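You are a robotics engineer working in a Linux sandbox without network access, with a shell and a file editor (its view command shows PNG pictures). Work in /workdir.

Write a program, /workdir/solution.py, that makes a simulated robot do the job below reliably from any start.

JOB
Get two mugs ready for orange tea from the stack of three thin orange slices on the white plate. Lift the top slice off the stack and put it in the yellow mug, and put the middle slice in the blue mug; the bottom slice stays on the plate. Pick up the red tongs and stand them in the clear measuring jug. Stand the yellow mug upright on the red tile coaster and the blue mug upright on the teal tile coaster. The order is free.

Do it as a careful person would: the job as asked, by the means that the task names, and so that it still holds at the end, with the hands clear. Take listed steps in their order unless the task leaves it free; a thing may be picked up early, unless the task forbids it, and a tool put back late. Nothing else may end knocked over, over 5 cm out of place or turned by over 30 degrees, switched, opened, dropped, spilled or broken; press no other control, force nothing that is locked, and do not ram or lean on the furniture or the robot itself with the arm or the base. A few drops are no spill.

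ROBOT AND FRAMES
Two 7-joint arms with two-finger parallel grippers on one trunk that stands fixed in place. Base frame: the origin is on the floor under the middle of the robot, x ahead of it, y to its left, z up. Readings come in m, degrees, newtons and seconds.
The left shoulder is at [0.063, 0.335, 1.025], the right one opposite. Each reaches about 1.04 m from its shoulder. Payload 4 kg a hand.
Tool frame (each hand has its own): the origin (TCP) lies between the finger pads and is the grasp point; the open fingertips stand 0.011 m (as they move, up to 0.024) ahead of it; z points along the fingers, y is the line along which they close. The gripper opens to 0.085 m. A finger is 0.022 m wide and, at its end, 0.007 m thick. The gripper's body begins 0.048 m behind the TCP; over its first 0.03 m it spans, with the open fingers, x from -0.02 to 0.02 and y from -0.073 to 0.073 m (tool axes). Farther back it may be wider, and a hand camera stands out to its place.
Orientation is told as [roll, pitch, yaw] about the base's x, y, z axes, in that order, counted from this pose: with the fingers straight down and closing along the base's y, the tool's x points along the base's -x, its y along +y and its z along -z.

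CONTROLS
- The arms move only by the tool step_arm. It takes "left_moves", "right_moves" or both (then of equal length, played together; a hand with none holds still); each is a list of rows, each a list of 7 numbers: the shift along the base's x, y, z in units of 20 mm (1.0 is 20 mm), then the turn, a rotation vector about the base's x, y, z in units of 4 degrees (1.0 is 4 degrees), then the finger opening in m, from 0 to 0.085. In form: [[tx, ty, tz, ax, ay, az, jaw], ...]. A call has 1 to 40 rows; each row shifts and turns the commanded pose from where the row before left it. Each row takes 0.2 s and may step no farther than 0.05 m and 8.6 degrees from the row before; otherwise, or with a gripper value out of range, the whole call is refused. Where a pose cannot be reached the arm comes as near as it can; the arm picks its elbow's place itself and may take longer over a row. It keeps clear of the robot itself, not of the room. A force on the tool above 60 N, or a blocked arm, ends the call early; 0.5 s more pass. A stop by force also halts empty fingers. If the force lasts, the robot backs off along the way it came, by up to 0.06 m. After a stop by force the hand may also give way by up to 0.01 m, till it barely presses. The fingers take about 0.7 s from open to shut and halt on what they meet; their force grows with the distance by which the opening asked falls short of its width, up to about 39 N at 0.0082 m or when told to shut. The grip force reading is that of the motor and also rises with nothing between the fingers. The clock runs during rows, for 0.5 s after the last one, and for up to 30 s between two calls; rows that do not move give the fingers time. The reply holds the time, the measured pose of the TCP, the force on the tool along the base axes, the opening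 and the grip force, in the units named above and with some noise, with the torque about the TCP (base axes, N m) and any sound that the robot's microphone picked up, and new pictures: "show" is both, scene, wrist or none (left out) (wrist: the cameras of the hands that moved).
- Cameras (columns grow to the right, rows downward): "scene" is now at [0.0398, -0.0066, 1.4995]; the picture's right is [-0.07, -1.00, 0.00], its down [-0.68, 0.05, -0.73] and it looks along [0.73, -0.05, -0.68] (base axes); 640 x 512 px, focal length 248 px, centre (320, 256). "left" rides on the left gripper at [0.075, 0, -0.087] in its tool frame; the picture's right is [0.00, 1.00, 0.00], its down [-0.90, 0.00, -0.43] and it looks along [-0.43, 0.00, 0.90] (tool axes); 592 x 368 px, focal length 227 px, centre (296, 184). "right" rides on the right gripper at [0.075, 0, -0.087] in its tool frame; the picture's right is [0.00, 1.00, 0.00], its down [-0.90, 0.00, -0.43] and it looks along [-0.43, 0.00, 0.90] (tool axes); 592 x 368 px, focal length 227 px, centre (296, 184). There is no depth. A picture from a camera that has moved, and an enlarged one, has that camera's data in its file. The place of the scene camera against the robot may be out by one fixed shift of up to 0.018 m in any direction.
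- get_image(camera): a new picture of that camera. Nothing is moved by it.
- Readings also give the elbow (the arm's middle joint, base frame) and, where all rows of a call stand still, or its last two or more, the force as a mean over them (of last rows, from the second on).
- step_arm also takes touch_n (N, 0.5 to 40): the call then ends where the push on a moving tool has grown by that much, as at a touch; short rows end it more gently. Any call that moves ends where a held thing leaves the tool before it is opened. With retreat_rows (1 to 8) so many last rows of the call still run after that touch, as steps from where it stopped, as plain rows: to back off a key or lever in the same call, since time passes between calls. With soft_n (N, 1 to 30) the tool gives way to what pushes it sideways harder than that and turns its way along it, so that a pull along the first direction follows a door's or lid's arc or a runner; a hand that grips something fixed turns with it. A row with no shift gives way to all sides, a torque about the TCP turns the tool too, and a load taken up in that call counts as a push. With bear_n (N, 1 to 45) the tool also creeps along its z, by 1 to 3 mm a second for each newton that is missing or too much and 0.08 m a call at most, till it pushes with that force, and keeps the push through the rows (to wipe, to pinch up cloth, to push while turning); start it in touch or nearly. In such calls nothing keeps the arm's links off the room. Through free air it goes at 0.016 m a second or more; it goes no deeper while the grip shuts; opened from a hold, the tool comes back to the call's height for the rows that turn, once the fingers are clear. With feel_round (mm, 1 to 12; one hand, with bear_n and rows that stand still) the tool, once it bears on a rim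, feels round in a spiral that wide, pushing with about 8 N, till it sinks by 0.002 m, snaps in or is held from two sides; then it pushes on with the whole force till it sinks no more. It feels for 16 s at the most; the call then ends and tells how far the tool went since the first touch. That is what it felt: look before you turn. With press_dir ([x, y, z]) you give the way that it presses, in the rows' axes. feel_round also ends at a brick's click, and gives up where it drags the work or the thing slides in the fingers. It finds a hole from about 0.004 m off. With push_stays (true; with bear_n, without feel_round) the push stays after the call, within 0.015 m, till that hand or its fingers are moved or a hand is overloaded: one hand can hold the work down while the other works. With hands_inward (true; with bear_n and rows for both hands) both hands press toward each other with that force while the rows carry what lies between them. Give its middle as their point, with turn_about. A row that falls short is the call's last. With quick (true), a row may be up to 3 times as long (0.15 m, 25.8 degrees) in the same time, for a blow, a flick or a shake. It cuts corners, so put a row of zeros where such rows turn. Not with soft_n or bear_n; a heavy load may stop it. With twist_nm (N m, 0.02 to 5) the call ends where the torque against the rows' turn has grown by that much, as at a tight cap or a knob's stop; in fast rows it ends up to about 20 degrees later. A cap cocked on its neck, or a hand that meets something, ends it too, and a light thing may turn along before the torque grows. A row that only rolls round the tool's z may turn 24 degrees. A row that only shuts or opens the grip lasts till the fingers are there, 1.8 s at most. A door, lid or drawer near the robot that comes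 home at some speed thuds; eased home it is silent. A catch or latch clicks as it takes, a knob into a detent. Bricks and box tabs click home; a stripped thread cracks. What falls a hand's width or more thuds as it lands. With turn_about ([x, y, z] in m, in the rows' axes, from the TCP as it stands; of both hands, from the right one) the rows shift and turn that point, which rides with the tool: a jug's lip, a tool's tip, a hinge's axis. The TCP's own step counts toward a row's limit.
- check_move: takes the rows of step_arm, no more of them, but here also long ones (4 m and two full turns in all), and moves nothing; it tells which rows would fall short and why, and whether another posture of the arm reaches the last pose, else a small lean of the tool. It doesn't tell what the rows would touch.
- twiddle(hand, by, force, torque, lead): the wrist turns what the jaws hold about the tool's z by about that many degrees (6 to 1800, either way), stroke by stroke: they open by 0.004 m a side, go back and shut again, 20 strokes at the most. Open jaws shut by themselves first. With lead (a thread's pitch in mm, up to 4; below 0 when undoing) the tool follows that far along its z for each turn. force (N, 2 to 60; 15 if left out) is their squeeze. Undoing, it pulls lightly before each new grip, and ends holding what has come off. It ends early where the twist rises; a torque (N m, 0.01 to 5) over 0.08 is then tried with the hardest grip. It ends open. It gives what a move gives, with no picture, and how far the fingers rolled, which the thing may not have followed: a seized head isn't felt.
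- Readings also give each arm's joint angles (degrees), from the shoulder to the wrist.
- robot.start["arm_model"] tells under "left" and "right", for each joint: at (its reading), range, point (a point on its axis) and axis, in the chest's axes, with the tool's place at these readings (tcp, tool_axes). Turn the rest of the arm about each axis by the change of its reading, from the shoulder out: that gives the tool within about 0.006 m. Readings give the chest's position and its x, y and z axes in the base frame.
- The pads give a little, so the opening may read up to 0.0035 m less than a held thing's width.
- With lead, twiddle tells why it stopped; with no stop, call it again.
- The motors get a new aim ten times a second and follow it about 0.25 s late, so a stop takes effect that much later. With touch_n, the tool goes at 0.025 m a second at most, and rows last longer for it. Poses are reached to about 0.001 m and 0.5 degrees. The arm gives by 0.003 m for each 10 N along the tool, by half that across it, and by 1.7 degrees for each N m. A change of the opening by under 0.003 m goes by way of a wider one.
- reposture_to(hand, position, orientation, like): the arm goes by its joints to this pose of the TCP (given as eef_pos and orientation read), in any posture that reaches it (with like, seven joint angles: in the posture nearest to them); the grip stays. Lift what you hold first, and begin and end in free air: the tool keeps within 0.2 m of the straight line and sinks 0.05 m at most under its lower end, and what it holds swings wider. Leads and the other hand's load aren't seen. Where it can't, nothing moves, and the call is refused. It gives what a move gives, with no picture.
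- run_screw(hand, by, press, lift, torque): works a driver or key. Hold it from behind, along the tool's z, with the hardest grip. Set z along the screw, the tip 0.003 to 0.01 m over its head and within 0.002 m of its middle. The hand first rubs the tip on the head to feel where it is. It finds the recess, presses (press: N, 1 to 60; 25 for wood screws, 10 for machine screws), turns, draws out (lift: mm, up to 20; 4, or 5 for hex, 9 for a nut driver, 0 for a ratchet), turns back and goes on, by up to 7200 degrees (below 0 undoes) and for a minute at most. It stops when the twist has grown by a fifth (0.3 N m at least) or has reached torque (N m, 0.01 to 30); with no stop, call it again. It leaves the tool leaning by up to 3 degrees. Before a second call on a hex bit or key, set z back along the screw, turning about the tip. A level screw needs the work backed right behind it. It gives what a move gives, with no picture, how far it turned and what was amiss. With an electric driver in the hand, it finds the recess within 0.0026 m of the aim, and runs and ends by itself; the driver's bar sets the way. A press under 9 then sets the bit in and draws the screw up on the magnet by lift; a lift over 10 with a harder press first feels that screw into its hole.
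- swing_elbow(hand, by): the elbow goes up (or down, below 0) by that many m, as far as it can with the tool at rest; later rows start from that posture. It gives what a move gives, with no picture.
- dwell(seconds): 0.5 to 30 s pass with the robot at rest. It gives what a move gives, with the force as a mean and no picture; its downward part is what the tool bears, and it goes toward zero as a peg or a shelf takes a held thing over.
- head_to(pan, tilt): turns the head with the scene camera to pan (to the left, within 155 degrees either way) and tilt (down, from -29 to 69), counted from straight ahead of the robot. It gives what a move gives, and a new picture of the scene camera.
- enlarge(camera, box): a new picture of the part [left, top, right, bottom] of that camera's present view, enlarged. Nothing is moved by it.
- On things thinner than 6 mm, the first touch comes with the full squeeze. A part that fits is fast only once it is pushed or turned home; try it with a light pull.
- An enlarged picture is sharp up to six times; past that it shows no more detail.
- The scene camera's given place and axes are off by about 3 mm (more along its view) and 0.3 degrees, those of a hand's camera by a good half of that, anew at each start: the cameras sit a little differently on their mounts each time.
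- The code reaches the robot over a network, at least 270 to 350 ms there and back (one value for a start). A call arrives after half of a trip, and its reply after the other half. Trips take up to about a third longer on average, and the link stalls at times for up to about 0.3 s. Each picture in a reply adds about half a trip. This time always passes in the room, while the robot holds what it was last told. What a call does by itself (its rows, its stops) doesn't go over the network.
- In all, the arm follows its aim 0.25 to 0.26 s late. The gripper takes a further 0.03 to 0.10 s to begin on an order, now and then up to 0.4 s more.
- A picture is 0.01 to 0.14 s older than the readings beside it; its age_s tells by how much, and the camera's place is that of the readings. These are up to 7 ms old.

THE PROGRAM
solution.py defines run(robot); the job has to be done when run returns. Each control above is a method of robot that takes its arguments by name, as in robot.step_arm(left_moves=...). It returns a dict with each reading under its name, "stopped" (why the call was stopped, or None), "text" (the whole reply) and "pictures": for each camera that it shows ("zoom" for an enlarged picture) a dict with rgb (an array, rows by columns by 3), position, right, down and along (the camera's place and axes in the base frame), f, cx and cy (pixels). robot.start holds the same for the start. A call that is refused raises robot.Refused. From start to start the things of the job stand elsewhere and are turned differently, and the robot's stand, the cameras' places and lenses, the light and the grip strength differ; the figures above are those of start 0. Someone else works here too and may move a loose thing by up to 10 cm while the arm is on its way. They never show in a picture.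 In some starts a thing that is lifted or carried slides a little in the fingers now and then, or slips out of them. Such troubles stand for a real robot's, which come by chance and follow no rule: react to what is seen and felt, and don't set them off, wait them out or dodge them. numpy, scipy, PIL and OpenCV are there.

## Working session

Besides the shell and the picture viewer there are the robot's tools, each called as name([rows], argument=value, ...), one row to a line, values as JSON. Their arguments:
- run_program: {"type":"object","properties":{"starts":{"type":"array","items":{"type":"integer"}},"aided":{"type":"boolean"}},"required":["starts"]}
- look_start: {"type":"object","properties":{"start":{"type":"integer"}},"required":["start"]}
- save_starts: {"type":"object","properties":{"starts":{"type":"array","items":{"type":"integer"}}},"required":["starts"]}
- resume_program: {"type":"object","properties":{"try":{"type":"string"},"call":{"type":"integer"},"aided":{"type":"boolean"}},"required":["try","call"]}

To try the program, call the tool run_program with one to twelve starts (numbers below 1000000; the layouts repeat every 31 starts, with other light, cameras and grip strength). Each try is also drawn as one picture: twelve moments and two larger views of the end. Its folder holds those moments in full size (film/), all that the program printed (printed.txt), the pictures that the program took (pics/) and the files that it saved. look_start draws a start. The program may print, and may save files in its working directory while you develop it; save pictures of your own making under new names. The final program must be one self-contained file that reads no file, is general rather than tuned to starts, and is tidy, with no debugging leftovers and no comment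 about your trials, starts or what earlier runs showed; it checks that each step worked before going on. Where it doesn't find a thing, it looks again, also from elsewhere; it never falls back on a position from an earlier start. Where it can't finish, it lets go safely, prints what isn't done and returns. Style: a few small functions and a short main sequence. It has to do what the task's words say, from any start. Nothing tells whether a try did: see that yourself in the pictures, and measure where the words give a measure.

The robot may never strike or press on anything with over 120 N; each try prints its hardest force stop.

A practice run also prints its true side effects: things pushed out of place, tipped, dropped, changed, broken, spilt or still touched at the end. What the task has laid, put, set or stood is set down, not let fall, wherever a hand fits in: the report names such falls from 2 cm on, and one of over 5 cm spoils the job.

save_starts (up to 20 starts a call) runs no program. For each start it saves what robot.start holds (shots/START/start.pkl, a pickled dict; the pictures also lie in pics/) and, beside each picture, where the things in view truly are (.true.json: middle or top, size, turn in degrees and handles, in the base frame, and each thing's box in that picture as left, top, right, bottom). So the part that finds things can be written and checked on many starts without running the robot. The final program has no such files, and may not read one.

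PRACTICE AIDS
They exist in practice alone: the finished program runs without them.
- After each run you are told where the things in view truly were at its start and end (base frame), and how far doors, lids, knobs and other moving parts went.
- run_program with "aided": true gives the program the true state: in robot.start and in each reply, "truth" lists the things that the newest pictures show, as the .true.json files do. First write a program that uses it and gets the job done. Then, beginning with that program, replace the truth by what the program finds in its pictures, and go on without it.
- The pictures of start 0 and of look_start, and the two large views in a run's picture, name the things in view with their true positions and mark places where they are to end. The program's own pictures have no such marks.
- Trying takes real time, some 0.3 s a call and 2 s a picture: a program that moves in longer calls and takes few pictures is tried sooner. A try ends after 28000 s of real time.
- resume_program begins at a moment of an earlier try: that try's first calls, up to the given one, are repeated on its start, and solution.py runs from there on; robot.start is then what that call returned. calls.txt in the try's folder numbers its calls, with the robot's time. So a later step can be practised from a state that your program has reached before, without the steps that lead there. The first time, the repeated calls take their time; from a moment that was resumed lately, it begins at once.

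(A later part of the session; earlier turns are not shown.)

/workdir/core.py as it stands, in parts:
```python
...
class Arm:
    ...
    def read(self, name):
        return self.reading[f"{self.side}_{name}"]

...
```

View /workdir/runs/044_start206/film.png

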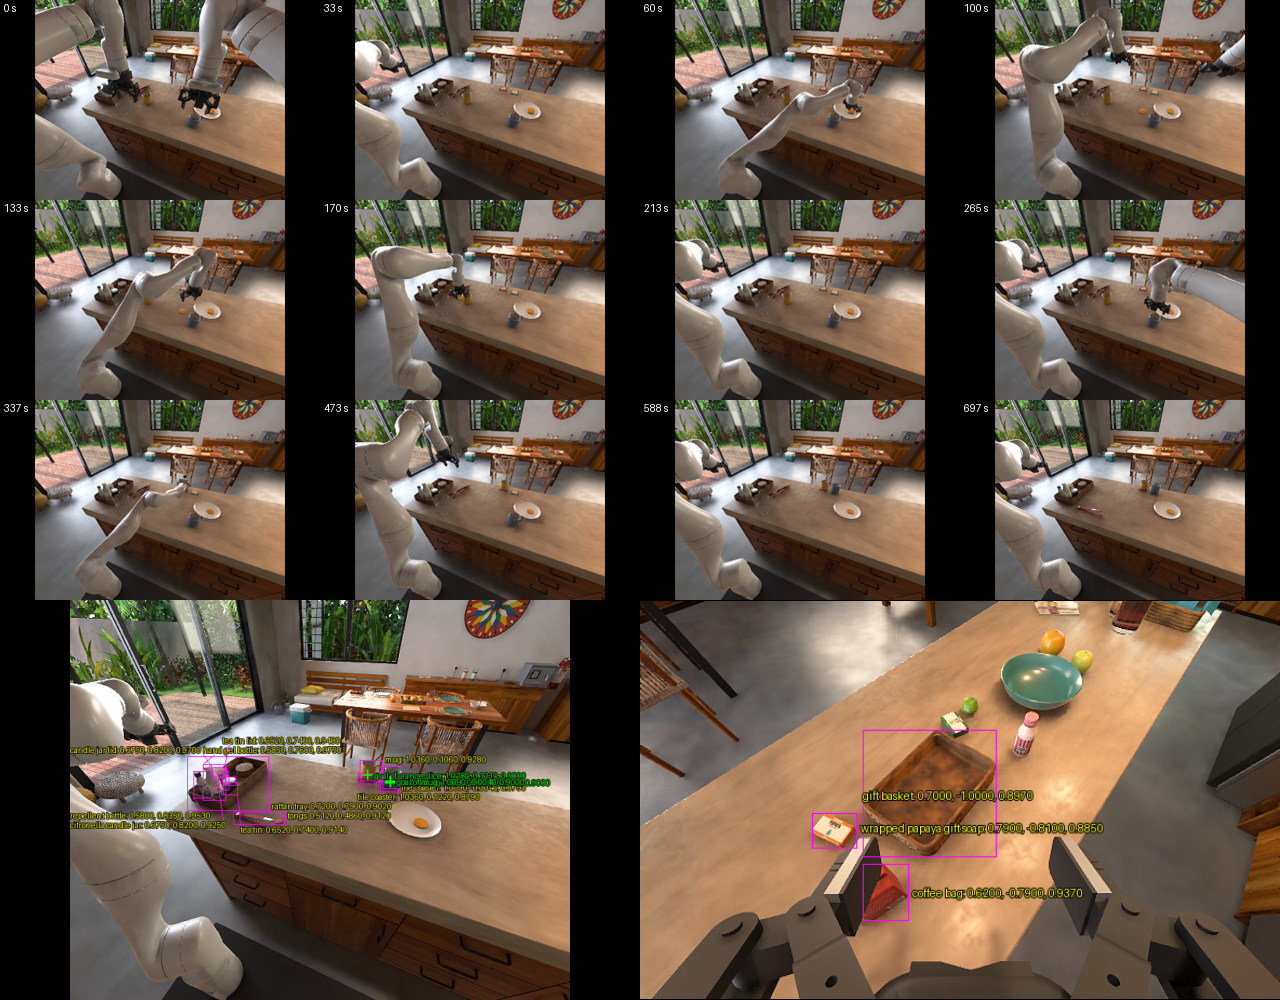

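```bash
cd /workdir && sed -n 399,500p runs/044_start206/log.txt | cut -c1-230
```

```text
SURVEY {'thorough': False}
182 t552 reposture_to left J [-3 9 -1 60 -0 104 2] [0.4599, 0.3402, 1.2499] 
183 t557 reposture_to right J [-4 9 -3 60 0 103 1] [0.4598, -0.3398, 1.2501] 
184 t558 both 2 [0.4601, 0.3403, 1.2498] [0.4601, -0.3401, 1.25] J [-3 9 -1 60 -0 104 2] [-4 9 -3 60 0 103 1] 
185 t561 both 7 [0.5697, 0.189, 1.2602] [0.5712, -0.1905, 1.2593] J [16 21 -6 44 9 98 -18] [17 21 -4 44 8 97 -18] 
186 t563 both 6 [0.7104, 0.2619, 1.2597] [0.7102, -0.2615, 1.259] J [6 23 -4 50 8 70 -10] [7 23 -2 50 7 70 -9] 
187 t568 both 18 [0.4987, 0.8495, 1.2191] [0.5, -0.8511, 1.219] J [-38 16 16 81 -11 30 8] [-37 16 18 80 -13 30 10] 
    F tray [0.71  0.672 0.875] 0 m0.76 d[4.0 0.0 0.0] 0.0s
    F yellow mug [1.0353 0.116  0.875 ] 144 m0.76 d[-0.5 0.5 0.0] 0.2s
    F blue mug [ 0.9991 -0.0069  0.883 ] 40 m0.68 d[-2.0 -2.5 -0.0] 0.4s
    F red coaster [1.045 0.113 0.875] 70 m-0.13  0.1s
    F teal coaster [ 1.008 -0.003  0.875] 4 m0.36 d[1.0 1.0 0.0] 0.0s
    F stray slice [1.0215 0.1275 0.895 ] 0 m0.13  0.1s
    F plate [ 0.769 -0.129  0.875] 0 m0.73 d[0.0 0.0 0.0] 0.0s
    F jug [0.517 0.542 0.875] -165 m0.56 d[-6.0 2.5 0.0] 0.3s
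    F tongs [0.8173 0.5498 0.875 ] 162 m0.94 d[-0.6 0.8 0.0] 0.1s
188 t574 reposture_to left J [-4 9 -3 59 0 104 1] [0.46, 0.3399, 1.2499] 
189 t579 reposture_to right J [-3 9 -1 60 0 104 1] [0.4599, -0.3401, 1.2501] 
190 t581 both 7 [0.4811, 0.1501, 1.2517] [0.4789, -0.1496, 1.2496] J [22 17 -7 48 7 106 -26] [20 17 -10 49 8 105 -27] 
191 t585 both 11 [0.6192, 0.4577, 1.2509] [0.6191, -0.4589, 1.2513] J [-16 19 2 51 -9 83 17] [-18 20 -0 50 -8 84 16] 
192 t588 both 13 [0.4988, 0.8504, 1.2203] [0.4994, -0.8485, 1.2209] J [-37 16 18 81 -13 30 10] [-38 16 16 81 -11 29 8] 
    F tray [0.706 0.672 0.875] 0 m0.77 d[-4.0 0.0 0.0] 0.0s
    F yellow mug [1.0353 0.116  0.875 ] 136 m0.76 d[0.0 0.0 0.0] 0.4s
    F blue mug [ 0.9991 -0.0069  0.883 ] 40 m0.68 d[0.0 0.0 0.0] 0.7s
    F red coaster [1.045 0.113 0.875] 70 m-0.13  0.1s
    F teal coaster [ 1.008 -0.003  0.875] 4 m0.41 d[1.0 1.0 0.0] 0.0s
    F stray slice [1.023  0.1295 0.895 ] 0 m0.15  0.2s
    F plate [ 0.769 -0.129  0.875] 0 m0.73 d[0.0 0.0 0.0] 0.0s
    F jug [0.5175 0.5415 0.875 ] -165 m0.72 d[0.5 -0.5 0.0] 0.4s
    F tongs [0.8179 0.5491 0.875 ] 161 m0.94 d[0.6 -0.6 0.0] 0.1s
ERRAND the tongs in the jug
  PLAN left 2.77 [0.782 0.561 0.905] az-19 t35 xaz-19 0.1s
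  PLAN right 598.49 [0.779 0.552 0.908] az20 t37 xaz172 0.1s
193 t592 reposture_to left J [-49 16 2 80 -1 29 1] [0.5002, 0.8505, 1.2205] 
194 t596 l 16  [0.744 0.575 1.059] err [-0.7 -0.0 -0.7] jaw 0.078 w 0.0783 g 0.0 F [-1 0 -1] J [-42 45 -29 51 -4 62 46] 
195 t598 swing_elbow left J [-38 44 -19 50 -12 62 50] [0.7441, 0.575, 1.0604] 
196 t599 l 1 look [0.744 0.575 1.06 ] err [-0.1 0.6 0.0] jaw 0.078 w 0.0783 g 0.1 F [-1 -0 0] J [-38 44 -19 50 -12 62 50] 
    F tongs [0.8182 0.5471 0.875 ] 161 m0.85 d[0.3 -2.1 0.0] 0.1s
  PLAN left 2.80 [0.782 0.559 0.905] az-19 t35 xaz-19 0.1s
197 t604 l 17 touch [0.744 0.571 0.983] err [-0.4 -1.0 0.5] jaw 0.078 w 0.0783 g 0.1 F [-0 -0 -0] J [-39 46 -20 61 -13 50 54] 
198 t605 l 1 look [0.744 0.571 0.984] err [-0.4 -1.0 0.8] jaw 0.078 w 0.0783 g 0.1 F [0 0 1] J [-39 46 -20 61 -13 50 54] 
    F tongs [0.8163 0.5483 0.875 ] 162 m0.92 d[-1.9 1.2 0.0] 0.1s
  PLAN left 2.81 [0.78  0.56  0.905] az-18 t35 xaz-18 0.2s
199 t607 l 5  [0.78  0.559 0.94 ] err [-0.1 -1.0 -0.2] jaw 0.078 w 0.0783 g 0.1 F [-0 1 0] J [-35 52 -19 58 -12 47 52] 
200 t608 l 1 look [0.78  0.559 0.94 ] err [-0.1 -1.1 -0.2] jaw 0.078 w 0.0783 g 0.1 F [0 0 -0] J [-35 52 -19 58 -12 47 52] 
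  V fit_tongs 1 0.000 m0.90 0.02s
201 t611 l 8 touch [0.78  0.561 0.905] err [-0.6 -0.1 -0.3] jaw 0.078 w 0.0783 g 0.1 F [0 0 1] J [-36 54 -20 60 -13 43 54] 
202 t614 l 5  [0.78  0.562 0.906] err [-1.0 0.5 0.8] jaw 0.014 w 0.0109 g 3.6 F [-0 1 2] J [-36 54 -20 60 -13 43 54] 
      T tongs [0.82, 0.551, 0.89] yaw 154.0 tilt 0 [0.875, 0.905] tool [24.9 -2.6 37.4]
203 t616 l 2  [0.78  0.562 0.906] err [-1.0 0.6 0.8] jaw 0.000 w 0.0109 g 30.4 F [0 1 3] J [-36 54 -20 60 -13 43 54] 
204 t618 l 6  [0.78  0.561 0.946] err [-0.9 -0.0 0.2] jaw 0.000 w 0.0109 g 30.9 F [1 -0 -1] J [-35 52 -19 56 -12 49 52] 
      T tongs [0.82, 0.55, 0.929] yaw 154.0 tilt 0 [0.914, 0.945] tool [24.9 -2.1 37.7]
205 t619 l 1 look [0.78  0.561 0.946] err [-0.9 -0.0 0.1] jaw 0.000 w 0.0109 g 31.1 F [-0 -1 0] J [-35 52 -19 56 -12 49 52] 
  V fit_tongs 0 0.002 m0.96 0.01s
  PLACE [0.517 0.56  1.064] az90 t38 xaz-90 0.0s
206 t624 l 20  [0.574 0.435 1.179] err [0.2 0.8 -0.6] jaw 0.000 w 0.0106 g 35.6 F [-0 -0 -2] J [-2 29 -9 50 30 102 74] 
      T tongs [0.579, 0.45, 1.129] yaw -66.0 tilt 93 [0.994, 1.264] tool [8.6 -1.8 52.0]
207 t625 l 1 look [0.574 0.435 1.179] err [0.4 0.6 -0.9] jaw 0.000 w 0.0106 g 36.0 F [-0 0 -1] J [-2 29 -9 50 30 102 74] 
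  V fit_tongs 0 0.004 m0.19 0.01s
208 t626 l 1 look [0.574 0.435 1.179] err [0.4 0.6 -0.8] jaw 0.000 w 0.0106 g 35.3 F [0 0 -2] J [-2 29 -9 50 30 102 74] 
    F jug [0.5175 0.54   0.875 ] -84 m0.24 d[0.0 -1.5 0.0] 0.0s
    F jug [0.5175 0.54   0.875 ] -84 m0.24 d[0.0 -1.5 0.0] 0.1s
  PLACE [0.517 0.56  1.064] az90 t38 xaz-90 0.0s
209 t630 l 12  [0.518 0.561 1.242] err [0.3 1.3 0.0] jaw 0.000 w 0.0106 g 35.3 F [1 -0 -1] J [-9 22 -7 56 42 98 100] 
      T tongs [0.519, 0.587, 1.196] yaw -64.0 tilt 108 [1.062, 1.331] tool [8.5 -1.2 52.2]
      T measuring jug [0.424, 0.639, 0.922] yaw -157.0 tilt 85 [0.813, 1.03] dist 0.34
210 t0 enlarge None 
      T measuring jug [0.298, 0.624, 0.736] yaw -10.0 tilt 102 [0.62, 0.851] 
    F jug [0.6575 0.6365 0.875 ] -39 m0.15 d[140.0 95.0 0.0] 0.1s
211 t639 l 40 touch [0.518 0.56  1.062] err [0.7 1.0 24.7] jaw 0.000 w 0.0106 g 35.9 F [-1 -0 -1] J [-9 23 -7 87 43 73 79] stopped in row 38 (left hand): the force on the tool changed by as much as was asked; the commanded pose no
      T tongs [0.519, 0.586, 1.016] yaw -64.0 tilt 108 [0.881, 1.151] tool [7.9 -1.2 52.3]
      T measuring jug [-0.052, 0.338, 0.048] yaw -154.0 tilt 86 [-0.049, 0.146] dist 1.18
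212 t642 l 8  [0.517 0.561 1.062] err [-0.7 1.1 -0.1] jaw 0.060 w 0.0599 g 0.0 F [0 -0 -0] J [-10 23 -7 87 43 73 79] 
      T tongs [0.502, 0.588, 1.017] yaw -89.0 tilt 104 [0.883, 1.152] tool [6.0 15.1 52.1]
213 t643 l 2  [0.517 0.561 1.062] err [-0.7 1.0 -0.1] jaw 0.085 w 0.0849 g 0.2 F [-0 0 -0] J [-10 23 -7 87 43 73 79] 
      T tongs [0.501, 0.586, 1.017] yaw -91.0 tilt 105 [0.883, 1.15] tool [7.5 16.2 50.9]
214 t647 l 14  [0.517 0.481 1.162] err [-1.0 1.9 -1.9] jaw 0.085 w 0.0849 g 0.0 F [1 0 0] J [-1 21 -9 72 41 93 82] 
      T tongs [0.512, 0.486, 0.912] yaw -95.0 tilt 90 [0.875, 0.949] dist 0.25
215 t648 l 1  [0.517 0.481 1.162] err [-1.1 1.8 -1.8] jaw 0.085 w 0.0849 g 0.1 F [0 1 0] J [-1 21 -9 72 41 93 82] 
216 t654 l 27  [0.503 0.851 1.219] err [2.6 1.4 -0.8] jaw 0.085 w 0.0849 g 0.0 F [-0 -1 -0] J [-39 16 15 81 -11 28 8] 
END True
SURVEY {'thorough': False}
217 t659 reposture_to left J [-5 9 -4 60 0 103 1] [0.4599, 0.3398, 1.2498] 
218 t664 reposture_to right J [-4 9 -3 60 0 104 1] [0.4594, -0.3402, 1.2506] 
219 t665 both 2 [0.4601, 0.3401, 1.2495] [0.4597, -0.3406, 1.2502] J [-5 9 -4 60 0 103 1] [-4 9 -3 59 0 104 1] 
220 t668 both 7 [0.5704, 0.1905, 1.2589] [0.5704, -0.191, 1.2597] J [16 21 -4 44 8 97 -18] [17 21 -4 44 8 97 -18] 
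221 t670 both 6 [0.7097, 0.2592, 1.2594] [0.7097, -0.2597, 1.2613] J [7 23 -3 50 7 69 -9] [8 23 -2 50 7 70 -10] 
222 t675 both 18 [0.4985, 0.8507, 1.2187] [0.4996, -0.8506, 1.219] J [-38 16 17 81 -13 30 10] [-38 16 18 81 -13 30 10] 
    F tray [0.702 0.676 0.875] 0 m0.86 d[-4.0 4.0 0.0] 0.0s
    F yellow mug [1.0363 0.116  0.875 ] -64 m0.76 d[1.0 0.0 0.0] 0.2s
    F blue mug [ 1.0001 -0.0079  0.883 ] 40 m0.69 d[1.0 -1.0 0.0] 0.4s
    F red coaster [1.047 0.112 0.875] 70 m-0.19  0.1s
    F teal coaster [ 1.008 -0.003  0.875] 4 m0.30 d[1.0 1.0 0.0] 0.0s
    F stray slice [1.0225 0.1275 0.895 ] 0 m0.15  0.1s
    F plate [ 0.769 -0.129  0.875] 0 m0.74 d[0.0 0.0 0.0] 0.0s
    F jug [0.5015 0.5255 0.875 ] -81 m0.00 d[-16.0 -16.0 0.0] 0.3s
    F jug [0.612 0.641 0.875] 87 m0.23 d[94.5 99.5 0.0] 0.3s
    F jug [0.609 0.641 0.875] 84 m0.23  0.6s
    F tongs [0.4987 0.4605 0.875 ] -103 m0.57  0.6s
223 t683 reposture_to left J [-3 9 -2 60 -0 104 1] [0.46, 0.3397, 1.2502] 
224 t687 reposture_to right J [-3 9 -1 59 0 104 1] [0.4597, -0.3397, 1.2503] 
225 t690 both 7 [0.4806, 0.149, 1.2511] [0.4791, -0.1496, 1.2514] J [21 17 -10 49 8 105 -27] [21 17 -9 49 8 105 -27] 
```

```bash
cd /workdir && for s in 175 237 268; do echo == $s; awk '/ERRAND the tongs/,/END/' runs/044_start$s/log.txt | cut -c1-200 | grep -v "^    F"; done
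```

```text
== 175
ERRAND the tongs in the jug
  PLAN left 2.77 [0.783 0.561 0.906] az-18 t25 xaz-18 0.2s
  PLAN right 596.85 [0.776 0.553 0.908] az21 t37 xaz173 0.1s
150 t448 reposture_to left J [-49 16 1 80 -0 30 -0] [0.4998, 0.85, 1.22] 
151 t452 l 14  [0.754 0.57  1.059] err [-0.1 -0.6 -1.3] jaw 0.078 w 0.0787 g 0.1 F [-0 -0 -0] J [-31 52 -20 31 -0 80 39] 
152 t454 swing_elbow left J [-28 51 -7 31 -12 80 43] [0.7542, 0.5702, 1.0595] 
153 t455 l 1 look [0.754 0.57  1.059] err [-0.4 -0.1 -0.6] jaw 0.078 w 0.0787 g 0.1 F [-0 0 0] J [-28 51 -7 31 -12 80 43] 
  PLAN left 2.84 [0.784 0.558 0.906] az-19 t25 xaz-19 0.1s
154 t460 l 16 touch [0.756 0.567 0.989] err [-0.7 -0.8 -0.6] jaw 0.078 w 0.0787 g 0.0 F [-0 0 0] J [-29 50 -8 44 -12 68 46] 
155 t461 l 1 look [0.756 0.567 0.99 ] err [-0.6 -1.1 -0.3] jaw 0.078 w 0.0787 g 0.1 F [-0 0 -0] J [-29 50 -8 44 -12 68 46] 
  PLAN left 2.80 [0.783 0.559 0.906] az-18 t25 xaz-18 0.2s
156 t463 l 5  [0.783 0.558 0.94 ] err [-0.4 -0.9 -1.3] jaw 0.078 w 0.0787 g 0.1 F [-0 -0 -1] J [-27 56 -7 43 -12 64 46] 
157 t464 l 1 look [0.783 0.558 0.94 ] err [-0.4 -0.8 -0.8] jaw 0.078 w 0.0787 g 0.1 F [0 1 0] J [-27 56 -7 43 -12 64 46] 
  V fit_tongs 1 0.000 m0.89 0.02s
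158 t467 l 8 touch [0.783 0.559 0.905] err [-0.6 -1.1 -1.3] jaw 0.078 w 0.0787 g 0.0 F [0 -1 0] J [-27 57 -8 46 -12 59 47] 
159 t470 l 5  [0.783 0.559 0.906] err [-0.8 -0.7 -0.5] jaw 0.014 w 0.0142 g 3.0 F [-0 -0 0] J [-27 57 -8 46 -12 59 47] 
      T tongs [0.818, 0.548, 0.89] yaw 155.0 tilt 0 [0.875, 0.905] tool [26.6 -0.3 30.3]
160 t472 l 2  [0.783 0.56  0.906] err [-0.8 -0.5 -0.5] jaw 0.000 w 0.0108 g 34.5 F [0 -0 -0] J [-27 57 -8 46 -12 59 47] 
      T tongs [0.818, 0.55, 0.89] yaw 154.0 tilt 0 [0.875, 0.905] tool [26.1 -2.1 30.0]
161 t474 l 6  [0.784 0.559 0.946] err [0.0 -1.2 -1.1] jaw 0.000 w 0.0108 g 34.1 F [0 0 -2] J [-27 56 -7 42 -11 65 45] 
      T tongs [0.819, 0.549, 0.929] yaw 154.0 tilt 0 [0.914, 0.945] tool [26.2 -1.8 30.5]
162 t475 l 1 look [0.784 0.559 0.946] err [0.0 -1.1 -0.9] jaw 0.000 w 0.0108 g 33.9 F [-0 -1 -2] J [-27 56 -7 42 -11 65 45] 
  V fit_tongs 0 0.002 m0.98 0.01s
  PLACE [0.518 0.559 1.06 ] az90 t48 xaz-90 0.0s
163 t480 l 20  [0.574 0.433 1.176] err [-0.4 -0.6 -1.0] jaw 0.000 w 0.0108 g 34.6 F [0 0 -2] J [9 31 3 51 33 102 73] 
      T tongs [0.583, 0.43, 1.137] yaw 102.0 tilt 59 [1.014, 1.26] tool [26.2 -2.3 30.5]
164 t481 l 1 look [0.574 0.433 1.176] err [-0.3 -0.8 -1.2] jaw 0.000 w 0.0108 g 34.4 F [-0 -1 -1] J [9 31 3 51 33 102 73] 
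  V fit_tongs 0 0.002 m0.98 0.01s
165 t482 l 1 look [0.574 0.433 1.176] err [-0.3 -0.8 -1.2] jaw 0.000 w 0.0108 g 34.4 F [-0 0 -2] J [9 31 3 51 33 102 73] 
  PLACE [0.518 0.559 1.06 ] az90 t48 xaz-90 0.0s
166 t487 l 17  [0.518 0.559 1.238] err [-0.7 0.0 0.1] jaw 0.000 w 0.0108 g 34.4 F [-1 -1 -2] J [3 20 5 65 46 92 95] 
      T tongs [0.52, 0.564, 1.199] yaw 66.0 tilt 73 [1.064, 1.334] tool [26.2 -2.1 29.9]
167 t0 enlarge None 
168 t496 l 40 touch [0.518 0.558 1.06 ] err [-1.2 -0.9 26.5] jaw 0.000 w 0.0108 g 34.4 F [-0 0 -0] J [4 25 6 92 49 71 71] stopped in row 38 (left hand): the force on the tool changed by as much as was
      T tongs [0.52, 0.563, 1.02] yaw 66.0 tilt 73 [0.886, 1.155] tool [26.6 -1.9 30.1]
169 t501 l 8  [0.518 0.557 1.06 ] err [-0.4 -1.0 0.6] jaw 0.060 w 0.0603 g 0.2 F [0 0 -1] J [4 25 5 92 49 71 71] 
      T tongs [0.503, 0.574, 1.006] yaw 91.0 tilt 60 [0.882, 1.131] tool [29.4 14.7 48.8]
170 t503 l 2  [0.518 0.558 1.06 ] err [-0.5 -0.9 0.4] jaw 0.085 w 0.0852 g 0.0 F [-1 -0 -0] J [4 25 5 92 49 71 71] 
171 t506 l 14  [0.518 0.462 1.147] err [-0.1 0.9 0.4] jaw 0.085 w 0.0852 g 0.1 F [-1 -0 0] J [13 22 2 79 46 91 74] 
172 t508 l 1  [0.518 0.462 1.147] err [0.0 0.8 0.3] jaw 0.085 w 0.0852 g 0.1 F [1 -0 0] J [13 22 2 79 46 91 74] 
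173 t514 l 28  [0.499 0.85  1.22 ] err [-1.0 -0.3 -0.1] jaw 0.085 w 0.0852 g 0.1 F [-1 0 -1] J [-33 16 23 81 -16 30 12] 
END True
== 237
ERRAND the tongs in the jug
  PLAN left 2.77 [0.782 0.56  0.906] az-19 t25 xaz-19 0.1s
  PLAN right 596.49 [0.775 0.551 0.908] az20 t37 xaz172 0.1s
163 t481 reposture_to left J [-49 16 1 80 0 29 -0] [0.4995, 0.8498, 1.2205] 
164 t484 l 14  [0.754 0.567 1.058] err [0.2 -2.0 -2.5] jaw 0.078 w 0.0783 g 0.1 F [0 -0 -0] J [-31 52 -20 31 -0 80 40] 
165 t486 swing_elbow left J [-28 51 -6 31 -12 80 44] [0.7539, 0.5679, 1.058] 
166 t487 l 1 look [0.754 0.568 1.058] err [-0.1 -1.2 -2.0] jaw 0.078 w 0.0783 g 0.0 F [-0 -0 -0] J [-28 51 -6 31 -12 80 44] 
  PLAN left 2.82 [0.784 0.559 0.906] az-19 t25 xaz-19 0.2s
167 t492 l 15 touch [0.755 0.569 0.99 ] err [-0.9 -0.4 -1.4] jaw 0.078 w 0.0783 g 0.1 F [0 0 0] J [-29 50 -7 44 -13 68 47] 
168 t492 l 1 look [0.755 0.569 0.99 ] err [-0.8 -0.4 -0.9] jaw 0.078 w 0.0783 g 0.1 F [0 -0 -0] J [-29 50 -7 44 -13 68 47] 
  PLAN left 2.80 [0.784 0.559 0.906] az-18 t25 xaz-18 0.1s
169 t495 l 5  [0.784 0.559 0.942] err [-0.0 -0.4 0.6] jaw 0.078 w 0.0783 g 0.0 F [-0 1 1] J [-26 56 -7 42 -12 64 45] 
170 t496 l 1 look [0.784 0.559 0.942] err [-0.1 -0.3 0.8] jaw 0.078 w 0.0783 g 0.0 F [0 1 0] J [-26 56 -7 42 -12 64 46] 
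  V fit_tongs 1 0.000 m0.89 0.01s
171 t499 l 9 touch [0.784 0.559 0.905] err [-0.5 -0.3 -0.3] jaw 0.078 w 0.0783 g 0.0 F [0 -0 -0] J [-27 57 -7 46 -13 59 47] 
172 t502 l 5  [0.783 0.56  0.906] err [-1.1 0.2 0.9] jaw 0.014 w 0.0133 g 3.7 F [0 1 2] J [-27 57 -7 46 -12 58 47] 
      T tongs [0.818, 0.549, 0.89] yaw 154.0 tilt 0 [0.875, 0.905] tool [26.0 -0.7 29.9]
173 t504 l 2  [0.783 0.559 0.906] err [-1.1 -0.6 0.7] jaw 0.000 w 0.0105 g 28.3 F [-1 0 3] J [-27 57 -7 46 -12 59 47] 
174 t506 l 6  [0.784 0.559 0.945] err [-0.5 -0.6 0.1] jaw 0.000 w 0.0105 g 29.0 F [0 1 -1] J [-26 56 -6 41 -12 65 45] 
      T tongs [0.818, 0.55, 0.929] yaw 154.0 tilt 0 [0.914, 0.945] tool [25.1 -2.3 29.4]
175 t507 l 1 look [0.784 0.559 0.946] err [-0.4 -0.6 0.4] jaw 0.000 w 0.0105 g 29.0 F [0 0 -2] J [-26 56 -7 41 -12 65 45] 
  V fit_tongs 0 0.002 m0.98 0.01s
  PLACE [0.517 0.558 1.06 ] az90 t48 xaz-90 0.0s
176 t512 l 20  [0.573 0.432 1.177] err [-0.9 -0.7 -0.2] jaw 0.000 w 0.0105 g 29.0 F [-1 1 -2] J [10 30 3 52 33 102 73] 
      T tongs [0.582, 0.43, 1.134] yaw 102.0 tilt 60 [1.009, 1.258] tool [27.3 -2.0 33.8]
177 t513 l 1 look [0.573 0.432 1.176] err [-0.7 -0.8 -0.4] jaw 0.000 w 0.0105 g 29.1 F [1 0 -2] J [10 30 3 52 33 102 73] 
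  V fit_tongs 0 0.002 m0.98 0.01s
178 t514 l 1 look [0.573 0.432 1.177] err [-0.7 -0.8 0.2] jaw 0.000 w 0.0105 g 28.6 F [0 -0 -1] J [10 30 3 51 33 102 73] 
  PLACE [0.516 0.559 1.06 ] az90 t48 xaz-90 0.0s
179 t519 l 17  [0.516 0.558 1.239] err [0.0 -1.0 0.9] jaw 0.000 w 0.0105 g 29.0 F [-1 0 -1] J [4 20 6 66 46 92 94] 
      T tongs [0.518, 0.566, 1.196] yaw 65.0 tilt 74 [1.061, 1.331] tool [27.2 -1.8 34.6]
180 t0 enlarge None 
181 t528 l 40 touch [0.516 0.559 1.075] err [-0.2 -1.3 42.2] jaw 0.000 w 0.0103 g 28.3 F [0 1 0] J [4 24 6 91 49 73 73] stopped in row 35 (left hand): the force on the tool changed by as much as was a
      T tongs [0.518, 0.565, 1.021] yaw 64.0 tilt 74 [0.886, 1.157] tool [36.1 -2.3 40.3]
182 t531 l 8  [0.515 0.558 1.075] err [-0.5 -0.6 0.2] jaw 0.060 w 0.0600 g 0.0 F [-1 0 -0] J [4 24 6 91 49 73 73] 
      T tongs [0.5, 0.573, 1.007] yaw 91.0 tilt 61 [0.882, 1.132] tool [40.8 15.2 56.4]
      T measuring jug [0.504, 0.537, 0.947] yaw -163.0 tilt 0 [0.875, 1.02] tool [109.5 11.0 69.8]
183 t533 l 2  [0.516 0.558 1.074] err [-0.3 -0.6 -0.5] jaw 0.085 w 0.0850 g 0.1 F [-1 1 -0] J [4 24 6 91 49 72 73] 
184 t537 l 14  [0.515 0.462 1.161] err [-0.8 -0.5 -0.0] jaw 0.085 w 0.0850 g 0.0 F [-1 0 0] J [14 22 3 77 46 92 76] 
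185 t538 l 1  [0.515 0.462 1.161] err [-0.7 -0.4 -0.1] jaw 0.085 w 0.0850 g 0.1 F [0 -1 -0] J [14 22 3 77 46 92 76] 
186 t544 l 28  [0.498 0.849 1.22 ] err [-1.6 -0.9 0.5] jaw 0.085 w 0.0850 g 0.1 F [-0 0 -0] J [-33 16 23 81 -16 30 12] 
END True
== 268
ERRAND the tongs in the jug
  PLAN left 2.78 [0.78  0.563 0.905] az-19 t35 xaz-19 0.1s
  PLAN right 598.11 [0.777 0.553 0.908] az20 t37 xaz172 0.1s
186 t543 reposture_to left J [-49 16 1 80 -1 30 0] [0.4994, 0.8505, 1.22] 
187 t547 l 16  [0.741 0.574 1.06 ] err [-0.5 -2.3 -0.1] jaw 0.078 w 0.0785 g 0.0 F [1 1 -0] J [-41 44 -27 52 -6 61 46] 
188 t549 swing_elbow left J [-38 43 -18 52 -13 62 50] [0.7415, 0.5734, 1.0601] 
189 t550 l 1 look [0.742 0.574 1.06 ] err [-0.4 -2.4 0.2] jaw 0.078 w 0.0785 g 0.1 F [1 0 -0] J [-38 43 -18 52 -13 62 50] 
  PLAN left 2.79 [0.782 0.559 0.905] az-19 t35 xaz-19 0.1s
190 t554 l 17 touch [0.743 0.574 0.983] err [-1.0 -0.4 0.0] jaw 0.078 w 0.0785 g 0.0 F [0 0 0] J [-39 46 -20 62 -14 50 54] 
191 t555 l 1 look [0.743 0.574 0.983] err [-1.0 -0.4 0.3] jaw 0.078 w 0.0785 g 0.1 F [-0 -0 0] J [-39 46 -20 62 -14 50 54] 
  PLAN left 2.82 [0.779 0.561 0.905] az-18 t35 xaz-18 0.1s
192 t558 l 5  [0.779 0.56  0.942] err [0.2 -0.0 1.8] jaw 0.078 w 0.0785 g 0.0 F [-0 -1 -0] J [-35 52 -18 58 -13 47 52] 
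193 t559 l 1 look [0.778 0.56  0.942] err [-0.0 -0.1 1.6] jaw 0.078 w 0.0785 g 0.1 F [-0 -1 -1] J [-35 52 -18 58 -13 47 52] 
  V fit_tongs 1 0.002 m0.91 0.01s
194 t561 l 9 touch [0.778 0.56  0.905] err [-0.7 -0.6 0.9] jaw 0.078 w 0.0785 g 0.0 F [-0 -1 -0] J [-36 54 -19 61 -13 42 54] 
195 t565 l 5  [0.778 0.56  0.904] err [-0.4 -0.6 0.7] jaw 0.014 w 0.0136 g 2.9 F [0 0 1] J [-36 54 -19 61 -14 42 54] 
      T tongs [0.819, 0.548, 0.89] yaw 154.0 tilt 0 [0.875, 0.905] tool [26.6 -1.3 36.3]
196 t566 l 2  [0.778 0.56  0.904] err [-0.5 -1.0 0.6] jaw 0.000 w 0.0108 g 40.3 F [-0 1 -0] J [-36 54 -19 61 -14 42 54] 
197 t568 l 6  [0.778 0.56  0.944] err [-0.6 -0.2 0.4] jaw 0.000 w 0.0108 g 41.5 F [-0 -0 -1] J [-35 51 -18 58 -13 47 52] 
      T tongs [0.819, 0.549, 0.93] yaw 154.0 tilt 0 [0.915, 0.945] tool [26.8 -2.0 36.1]
198 t569 l 1 look [0.778 0.56  0.944] err [-0.7 -0.3 0.1] jaw 0.000 w 0.0108 g 41.4 F [0 -0 -2] J [-35 51 -18 58 -13 47 52] 
  V fit_tongs 0 0.000 m0.95 0.01s
  PLACE [0.516 0.561 1.064] az90 t38 xaz-90 0.0s
199 t574 l 20  [0.57  0.436 1.182] err [-0.8 0.6 2.9] jaw 0.000 w 0.0108 g 41.5 F [-1 -1 -0] J [-2 28 -9 50 30 102 74] 
      T tongs [0.58, 0.428, 1.139] yaw 101.0 tilt 59 [1.015, 1.262] tool [26.6 -1.6 36.4]
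200 t575 l 1 look [0.57  0.435 1.182] err [-0.6 0.3 2.5] jaw 0.000 w 0.0108 g 40.6 F [-1 1 -2] J [-2 28 -9 50 30 102 74] 
  V fit_tongs 0 0.002 m0.95 0.02s
201 t576 l 1 look [0.57  0.435 1.182] err [-0.7 0.3 2.6] jaw 0.000 w 0.0108 g 41.0 F [-0 0 -1] J [-2 28 -9 50 30 102 74] 
  PLACE [0.516 0.561 1.064] az90 t38 xaz-90 0.0s
202 t580 l 9  [0.514 0.56  1.242] err [-2.2 -1.4 -0.2] jaw 0.000 w 0.0108 g 41.0 F [0 -0 -1] J [-9 21 -7 57 41 98 100] 
      T tongs [0.516, 0.561, 1.197] yaw 65.0 tilt 73 [1.062, 1.332] tool [26.6 -2.1 36.3]
203 t0 enlarge None 
204 t588 l 40 touch [0.518 0.561 1.069] err [-0.1 -1.0 31.2] jaw 0.000 w 0.0108 g 40.6 F [1 1 0] J [-9 23 -6 86 43 74 80] stopped in row 37 (left hand): the force on the tool changed by as much as was
      T tongs [0.52, 0.562, 1.021] yaw 65.0 tilt 73 [0.886, 1.155] tool [29.0 -1.8 37.7]
205 t592 l 8  [0.518 0.561 1.069] err [-0.3 -0.3 0.2] jaw 0.060 w 0.0600 g 0.0 F [0 -0 -0] J [-10 23 -6 86 43 74 80] 
      T tongs [0.503, 0.585, 1.017] yaw 88.0 tilt 69 [0.886, 1.148] tool [13.2 14.9 55.5]
      T measuring jug [0.504, 0.539, 0.948] yaw -163.0 tilt 1 [0.875, 1.021] tool [92.1 14.0 81.3]
206 t594 l 2  [0.518 0.561 1.069] err [-0.3 -0.4 0.0] jaw 0.085 w 0.0847 g 0.0 F [0 0 0] J [-10 23 -6 86 43 74 80] 
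      T tongs [0.505, 0.576, 1.006] yaw 88.0 tilt 60 [0.882, 1.131] tool [26.9 12.9 58.5]
      T measuring jug [0.504, 0.538, 0.947] yaw -163.0 tilt 0 [0.875, 1.02] tool [93.3 14.0 81.3]
207 t598 l 14  [0.519 0.48  1.17 ] err [0.7 -0.8 -0.4] jaw 0.085 w 0.0847 g 0.1 F [-1 -0 1] J [-1 21 -9 71 41 94 83] 
208 t598 l 1  [0.518 0.48  1.17 ] err [0.6 -0.7 -0.7] jaw 0.085 w 0.0847 g 0.2 F [0 1 -0] J [-1 21 -9 71 41 94 83] 
209 t604 l 25  [0.5  0.85 1.22] err [0.4 0.2 -0.2] jaw 0.085 w 0.0847 g 0.1 F [1 -0 0] J [-38 16 16 81 -12 29 10] 
END True
```

```bash
cd /workdir && cat > sw.py <<'EOF'
import glob,re,numpy as np
n=0
for f in sorted(glob.glob('runs/0[2-4]*_start*/log.txt')):
    L=open(f).read().split('\n'); on=False; seq=[]
    for l in L:
        if l.startswith('ERRAND the tongs'): on=True; seq=[]; held=False
        if not on: continue
        m=re.search(r'jaw (\S+) w (\S+) g (\S+)',l)
        if m: held=float(m[1])==0 and float(m[2])>.004
        m=re.search(r'T tongs .*tilt (\d+) \[(\S+), (\S+)\] tool \[(\S+) (\S+) (\S+)\]',l)
        if m and held: seq.append(('T',np.array([float(m[4]),float(m[6])]),int(m[1]),float(m[2])))
        m=re.search(r'V fit_tongs 0 (\S+) m(\S+)',l)
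        if m: seq.append(('V',float(m[1]),float(m[2])))
        if l.startswith('TROUBLE'): seq.append(('X',l[8:50]+('LEFT' if 'left the tool' in l else '')))
        if l.startswith('END'):
            on=False; T=[s for s in seq if s[0]=='T']; V=[s for s in seq if s[0]=='V']
            if len(T)<2: continue
            n+=1
            d=max(np.linalg.norm(t[1]-T[0][1]) for t in T)
            if d>6 or any(v[2]<.8 for v in V):
                print(f[5:18],'%.0f'%d,' '.join('(%.0f %.0f t%d z%.3f)'%(*s[1],s[2],s[3]) if s[0]=='T' else 'V%.3f/%.2f'%s[1:] if s[0]=='V' else s[1][-22:] for s in seq))
print(n)
EOF
python sw.py | cut -c1-260
```

```text
030_start75/l 7 (-19 23 t6 z0.910) (-21 26 t29 z0.952) (-23 28 t73 z1.066) (-24 28 t73 z0.886)
032_start104/ 1 (-22 33 t12 z0.869) (-21 33 t12 z0.906) V0.002/0.59 (-22 33 t52 z0.964) V0.002/0.87 (-22 33 t73 z1.069) (-22 32 t72 z0.885)
032_start107/ 4 (-24 50 t10 z0.869) (-25 50 t9 z0.906) V0.006/0.70 (-25 50 t74 z1.057) V0.006/0.83 (-24 51 t73 z1.059) is not under the tongs (-24 55 t9 z0.896) (-25 54 t9 z0.869)
032_start75/l 12 (42 28 t0 z0.875) (40 35 t12 z0.879) V0.004/1.00 (38 39 t76 z0.912) V0.000/0.95 (37 39 t123 z1.064) (38 39 t123 z1.004) (38 39 t123 z1.065) e down on the jug's fl (41 36 t13 z0.875) (40 35 t12 z0.875)
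032_start75/l 11 (36 37 t9 z0.870) (36 37 t9 z0.909) V0.004/0.99 (36 37 t47 z0.915) V0.004/1.00 (38 33 t104 z1.048) (39 26 t101 z0.878)
032_start97/l 11 (40 76 t0 z0.875) (31 80 t9 z0.886) V0.010/0.60 (31 81 t104 z0.994) V0.010/0.52 (30 81 t116 z1.064) (30 81 t116 z0.883) ort or was stopped: No
033_start110/ 7 (-32 31 t19 z0.863) (-30 33 t19 z0.892) V0.002/0.99 (-30 33 t82 z1.052) V0.002/1.00 (-31 38 t79 z1.053) (-31 37 t78 z0.878)
033_start135/ 1 (-20 33 t12 z0.869) (-21 33 t12 z0.906) V0.000/0.55 (-21 32 t60 z0.987) V0.000/0.88 (-21 33 t73 z1.069) (-21 32 t72 z0.885)
033_start138/ 1 (-27 51 t9 z0.869) (-27 50 t9 z0.908) V0.004/0.63 (-27 50 t52 z1.006) V0.004/0.60 (-27 51 t73 z1.055) (-27 51 t73 z0.878)
039_start166/ 1 (-23 33 t13 z0.908) V0.002/0.55 (-24 33 t60 z0.985) V0.004/0.87 (-24 33 t73 z1.069) (-24 33 t72 z0.886)
039_start168/ 8 (38 28 t0 z0.875) (37 28 t0 z0.912) V0.002/0.99 (38 28 t20 z1.064) V0.002/1.00 (33 34 t79 z1.050) (34 35 t79 z0.878)
039_start169/ 3 (-23 49 t10 z0.868) (-23 48 t9 z0.905) V0.010/0.66 (-23 48 t52 z1.005) V0.008/0.57 (-23 49 t73 z1.061) (-21 51 t75 z0.878)
042_start114/ 13 (26 32 t14 z0.868) (27 32 t14 z0.908) V0.002/0.96 (27 32 t61 z1.009) V0.000/0.98 (36 37 t74 z1.053) (38 39 t74 z0.886)
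044_start190/ 1 (20 52 t7 z0.910) V0.006/0.77 (20 51 t45 z1.039) V0.008/0.78 (20 52 t73 z1.060) (20 52 t73 z0.886)
044_start197/ 1 (-24 31 t13 z0.869) (-24 31 t13 z0.909) V0.004/0.69 (-23 31 t73 z1.069) V0.006/0.86 (-23 31 t73 z1.069) (-23 30 t72 z0.885)
044_start200/ 1 (-24 50 t9 z0.907) V0.032/0.62  in the hand as planne (-24 50 t9 z0.869)
044_start206/ 22 (25 38 t0 z0.914) V0.002/0.96 (9 52 t93 z0.994) V0.004/0.19 (8 52 t108 z1.062) (8 52 t108 z0.881)
044_start237/ 15 (25 29 t0 z0.914) V0.002/0.98 (27 34 t60 z1.009) V0.002/0.98 (27 35 t74 z1.061) (36 40 t74 z0.886)
76
```

```bash
cd /workdir && for s in 175 206 237 268; do echo == $s; grep "F red coaster\|F yellow mug\|ERRAND" runs/044_start$s/log.txt | awk '/ERRAND the yellow/,/ERRAND the tongs/' | cut -c1-100 | head -24; done
```

```text
== 175
ERRAND the yellow mug within reach
    F yellow mug [0.683  0.4015 0.875 ] -8 m0.72 d[1.5 -2.0 0.0] 0.0s
    F yellow mug [0.6825 0.402  0.875 ] -8 m0.63 d[-0.5 0.5 0.0] 0.0s
    F yellow mug [0.6693 0.0976 0.875 ] -24 m0.75 d[-0.5 -2.5 -0.9] 0.2s
    F red coaster [1.035 0.122 0.875] -2 m0.82 d[0.0 -1.0 0.0] 0.0s
ERRAND a slice in the yellow mug
    F yellow mug [0.6688 0.1011 0.875 ] -28 m0.29 d[-0.5 3.5 0.0] 0.0s
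    F yellow mug [0.6688 0.1011 0.875 ] -28 m0.29 d[-0.5 3.5 0.0] 0.1s
    F yellow mug [0.6698 0.1006 0.875 ] -28 m0.68 d[0.5 3.0 0.0] 0.0s
    F yellow mug [0.6698 0.0971 0.875 ] -24 m0.76 d[0.0 -3.5 0.0] 0.2s
    F red coaster [1.035 0.122 0.875] -2 m0.82 d[0.0 0.0 0.0] 0.0s
ERRAND a slice in the blue mug
    F yellow mug [0.6703 0.0981 0.875 ] -28 m0.20 d[0.5 1.0 0.0] 0.0s
    F yellow mug [0.6703 0.0981 0.875 ] -28 m0.20 d[0.5 1.0 0.0] 0.1s
    F yellow mug [0.6693 0.0976 0.875 ] -24 m0.75 d[-0.5 0.5 0.0] 0.2s
    F red coaster [1.035 0.122 0.875] -2 m0.83 d[0.0 0.0 0.0] 0.0s
ERRAND the yellow mug on the red coaster
    F yellow mug [0.6708 0.0976 0.875 ] -20 m0.65 d[1.5 0.0 0.0] 0.0s
    F red coaster [1.033 0.123 0.875] -2 m0.19 d[-2.0 1.0 0.0] 0.0s
    F yellow mug [0.6713 0.0986 0.875 ] -20 m0.53 d[0.5 1.0 0.0] 0.0s
    F red coaster [1.035 0.124 0.875] -2 m0.55 d[0.0 2.0 0.0] 0.0s
    F yellow mug [1.0291 0.1252 0.883 ] -144 m0.70 d[0.5 1.0 -0.6] 0.5s
    F red coaster [1.035 0.122 0.875] -2 m0.31 d[0.0 -2.0 0.0] 0.0s
ERRAND the blue mug on the teal coaster
== 206
ERRAND the yellow mug on the red coaster
    F yellow mug [0.682  0.4035 0.875 ] -12 m0.69 d[-0.5 0.0 0.0] 0.0s
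    F yellow mug [0.6825 0.4035 0.875 ] -8 m0.54 d[0.5 0.0 0.0] 0.0s
    F yellow mug [1.0248 0.126  0.883 ] -64 m0.68 d[-6.0 4.5 -4.3] 0.4s
    F red coaster [1.034 0.121 0.875] -2 m-0.08 d[-1.0 0.0 0.0] 0.0s
    F red coaster [1.034 0.121 0.875] 88 m-0.08 d[-1.0 0.0 0.0] 0.0s
    F red coaster [1.034 0.121 0.875] 88 m-0.08  0.1s
    F yellow mug [1.0293 0.1185 0.883 ] -64 m0.73 d[4.5 -7.5 0.0] 0.7s
    F red coaster [1.034 0.123 0.875] 86 m-0.14 d[-1.0 2.0 0.0] 0.0s
    F red coaster [1.034 0.123 0.875] -4 m-0.14 d[-1.0 2.0 0.0] 0.1s
    F red coaster [1.034 0.123 0.875] 86 m-0.14  0.2s
ERRAND the blue mug on the teal coaster
    F yellow mug [1.0358 0.1155 0.875 ] 136 m0.76 d[6.5 -3.0 -8.0] 0.4s
    F red coaster [1.035 0.122 0.875] 86 m-0.12  0.2s
ERRAND the blue mug on the teal coaster
    F yellow mug [1.0458 0.124  0.875 ] -68 m0.44 d[10.0 8.5 0.0] 0.0s
    F yellow mug [1.0458 0.124  0.875 ] -68 m0.44 d[10.0 8.5 0.0] 0.1s
    F yellow mug [1.0353 0.116  0.875 ] 144 m0.76 d[-0.5 0.5 0.0] 0.2s
    F red coaster [1.045 0.113 0.875] 70 m-0.13  0.1s
    F yellow mug [1.0353 0.116  0.875 ] 136 m0.76 d[0.0 0.0 0.0] 0.4s
    F red coaster [1.045 0.113 0.875] 70 m-0.13  0.1s
ERRAND the tongs in the jug
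== 237
ERRAND the yellow mug on the red coaster
    F yellow mug [0.683 0.402 0.875] -8 m0.70 d[3.0 -1.0 0.0] 0.0s
    F yellow mug [0.683 0.402 0.875] -12 m0.54 d[0.0 0.0 0.0] 0.0s
    F yellow mug [1.0261 0.1219 0.883 ] -64 m0.70 d[0.0 -1.0 -1.1] 0.5s
    F red coaster [1.033 0.122 0.875] -4 m0.18 d[0.0 1.0 0.0] 0.0s
ERRAND the blue mug on the teal coaster
    F yellow mug [1.0261 0.1219 0.883 ] -180 m0.45 d[0.0 0.0 0.0] 0.1s
    F yellow mug [1.0261 0.1219 0.883 ] -180 m0.45 d[0.0 0.0 0.0] 0.1s
    F yellow mug [1.0251 0.1229 0.883 ] -64 m0.70 d[-1.0 1.0 0.0] 0.5s
    F red coaster [1.033 0.122 0.875] -2 m-0.02 d[0.0 1.0 0.0] 0.0s
    F red coaster [1.033 0.122 0.875] -2 m-0.02 d[0.0 1.0 0.0] 0.0s
    F red coaster [1.033 0.122 0.875] -2 m-0.02  0.1s
    F yellow mug [1.0251 0.1229 0.883 ] -64 m0.70 d[0.0 0.0 0.0] 0.7s
    F red coaster [1.033 0.122 0.875] -2 m-0.06 d[0.0 1.0 0.0] 0.0s
    F red coaster [1.033 0.122 0.875] -2 m-0.06 d[0.0 1.0 0.0] 0.0s
    F red coaster [1.033 0.122 0.875] -2 m-0.06  0.1s
ERRAND the tongs in the jug
== 268
ERRAND the yellow mug within reach
    F yellow mug [0.682 0.401 0.875] -8 m0.71 d[-0.5 -3.5 0.0] 0.0s
    F yellow mug [0.6815 0.401  0.875 ] -8 m0.64 d[-0.5 0.0 0.0] 0.0s
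    F yellow mug [0.6688 0.099  0.875 ] -28 m0.76 d[-1.5 -1.0 -1.0] 0.2s
    F red coaster [1.035 0.122 0.875] -2 m0.80 d[0.0 0.0 0.0] 0.0s
ERRAND a slice in the yellow mug
    F yellow mug [0.6698 0.1025 0.875 ] -32 m0.30 d[1.0 3.5 0.0] 0.0s
    F yellow mug [0.6698 0.1025 0.875 ] -32 m0.30 d[1.0 3.5 0.0] 0.1s
    F yellow mug [0.6668 0.1005 0.875 ] -28 m0.82 d[-2.0 1.5 0.0] 0.3s
    F red coaster [1.035 0.121 0.875] -2 m0.70 d[0.0 -1.0 0.0] 0.0s
ERRAND a slice in the yellow mug
    F yellow mug [0.6698 0.102  0.875 ] -40 m0.20 d[3.0 1.5 0.0] 0.0s
    F yellow mug [0.6698 0.102  0.875 ] -40 m0.20 d[3.0 1.5 0.0] 0.1s
    F red coaster [1.034 0.121 0.875] -2 m0.76 d[-1.0 0.0 0.0] 0.0s
    F red coaster [1.034 0.121 0.875] -2 m0.78 d[0.0 0.0 0.0] 0.0s
    F yellow mug [0.6688 0.0985 0.875 ] -28 m0.75 d[2.0 -2.0 0.0] 0.2s
    F red coaster [1.035 0.122 0.875] -2 m0.80 d[1.0 1.0 0.0] 0.0s
ERRAND a slice in the blue mug
    F yellow mug [0.6708 0.1015 0.875 ] -32 m0.24 d[2.0 3.0 0.0] 0.0s
    F yellow mug [0.6708 0.1015 0.875 ] -32 m0.24 d[2.0 3.0 0.0] 0.1s
    F yellow mug [0.6688 0.0985 0.875 ] -24 m0.75 d[0.0 0.0 0.0] 0.2s
    F red coaster [1.035 0.121 0.875] -2 m0.79 d[0.0 -1.0 0.0] 0.0s
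ERRAND the yellow mug on the red coaster
    F yellow mug [0.6703 0.099  0.875 ] -20 m0.63 d[1.5 0.5 0.0] 0.0s
```

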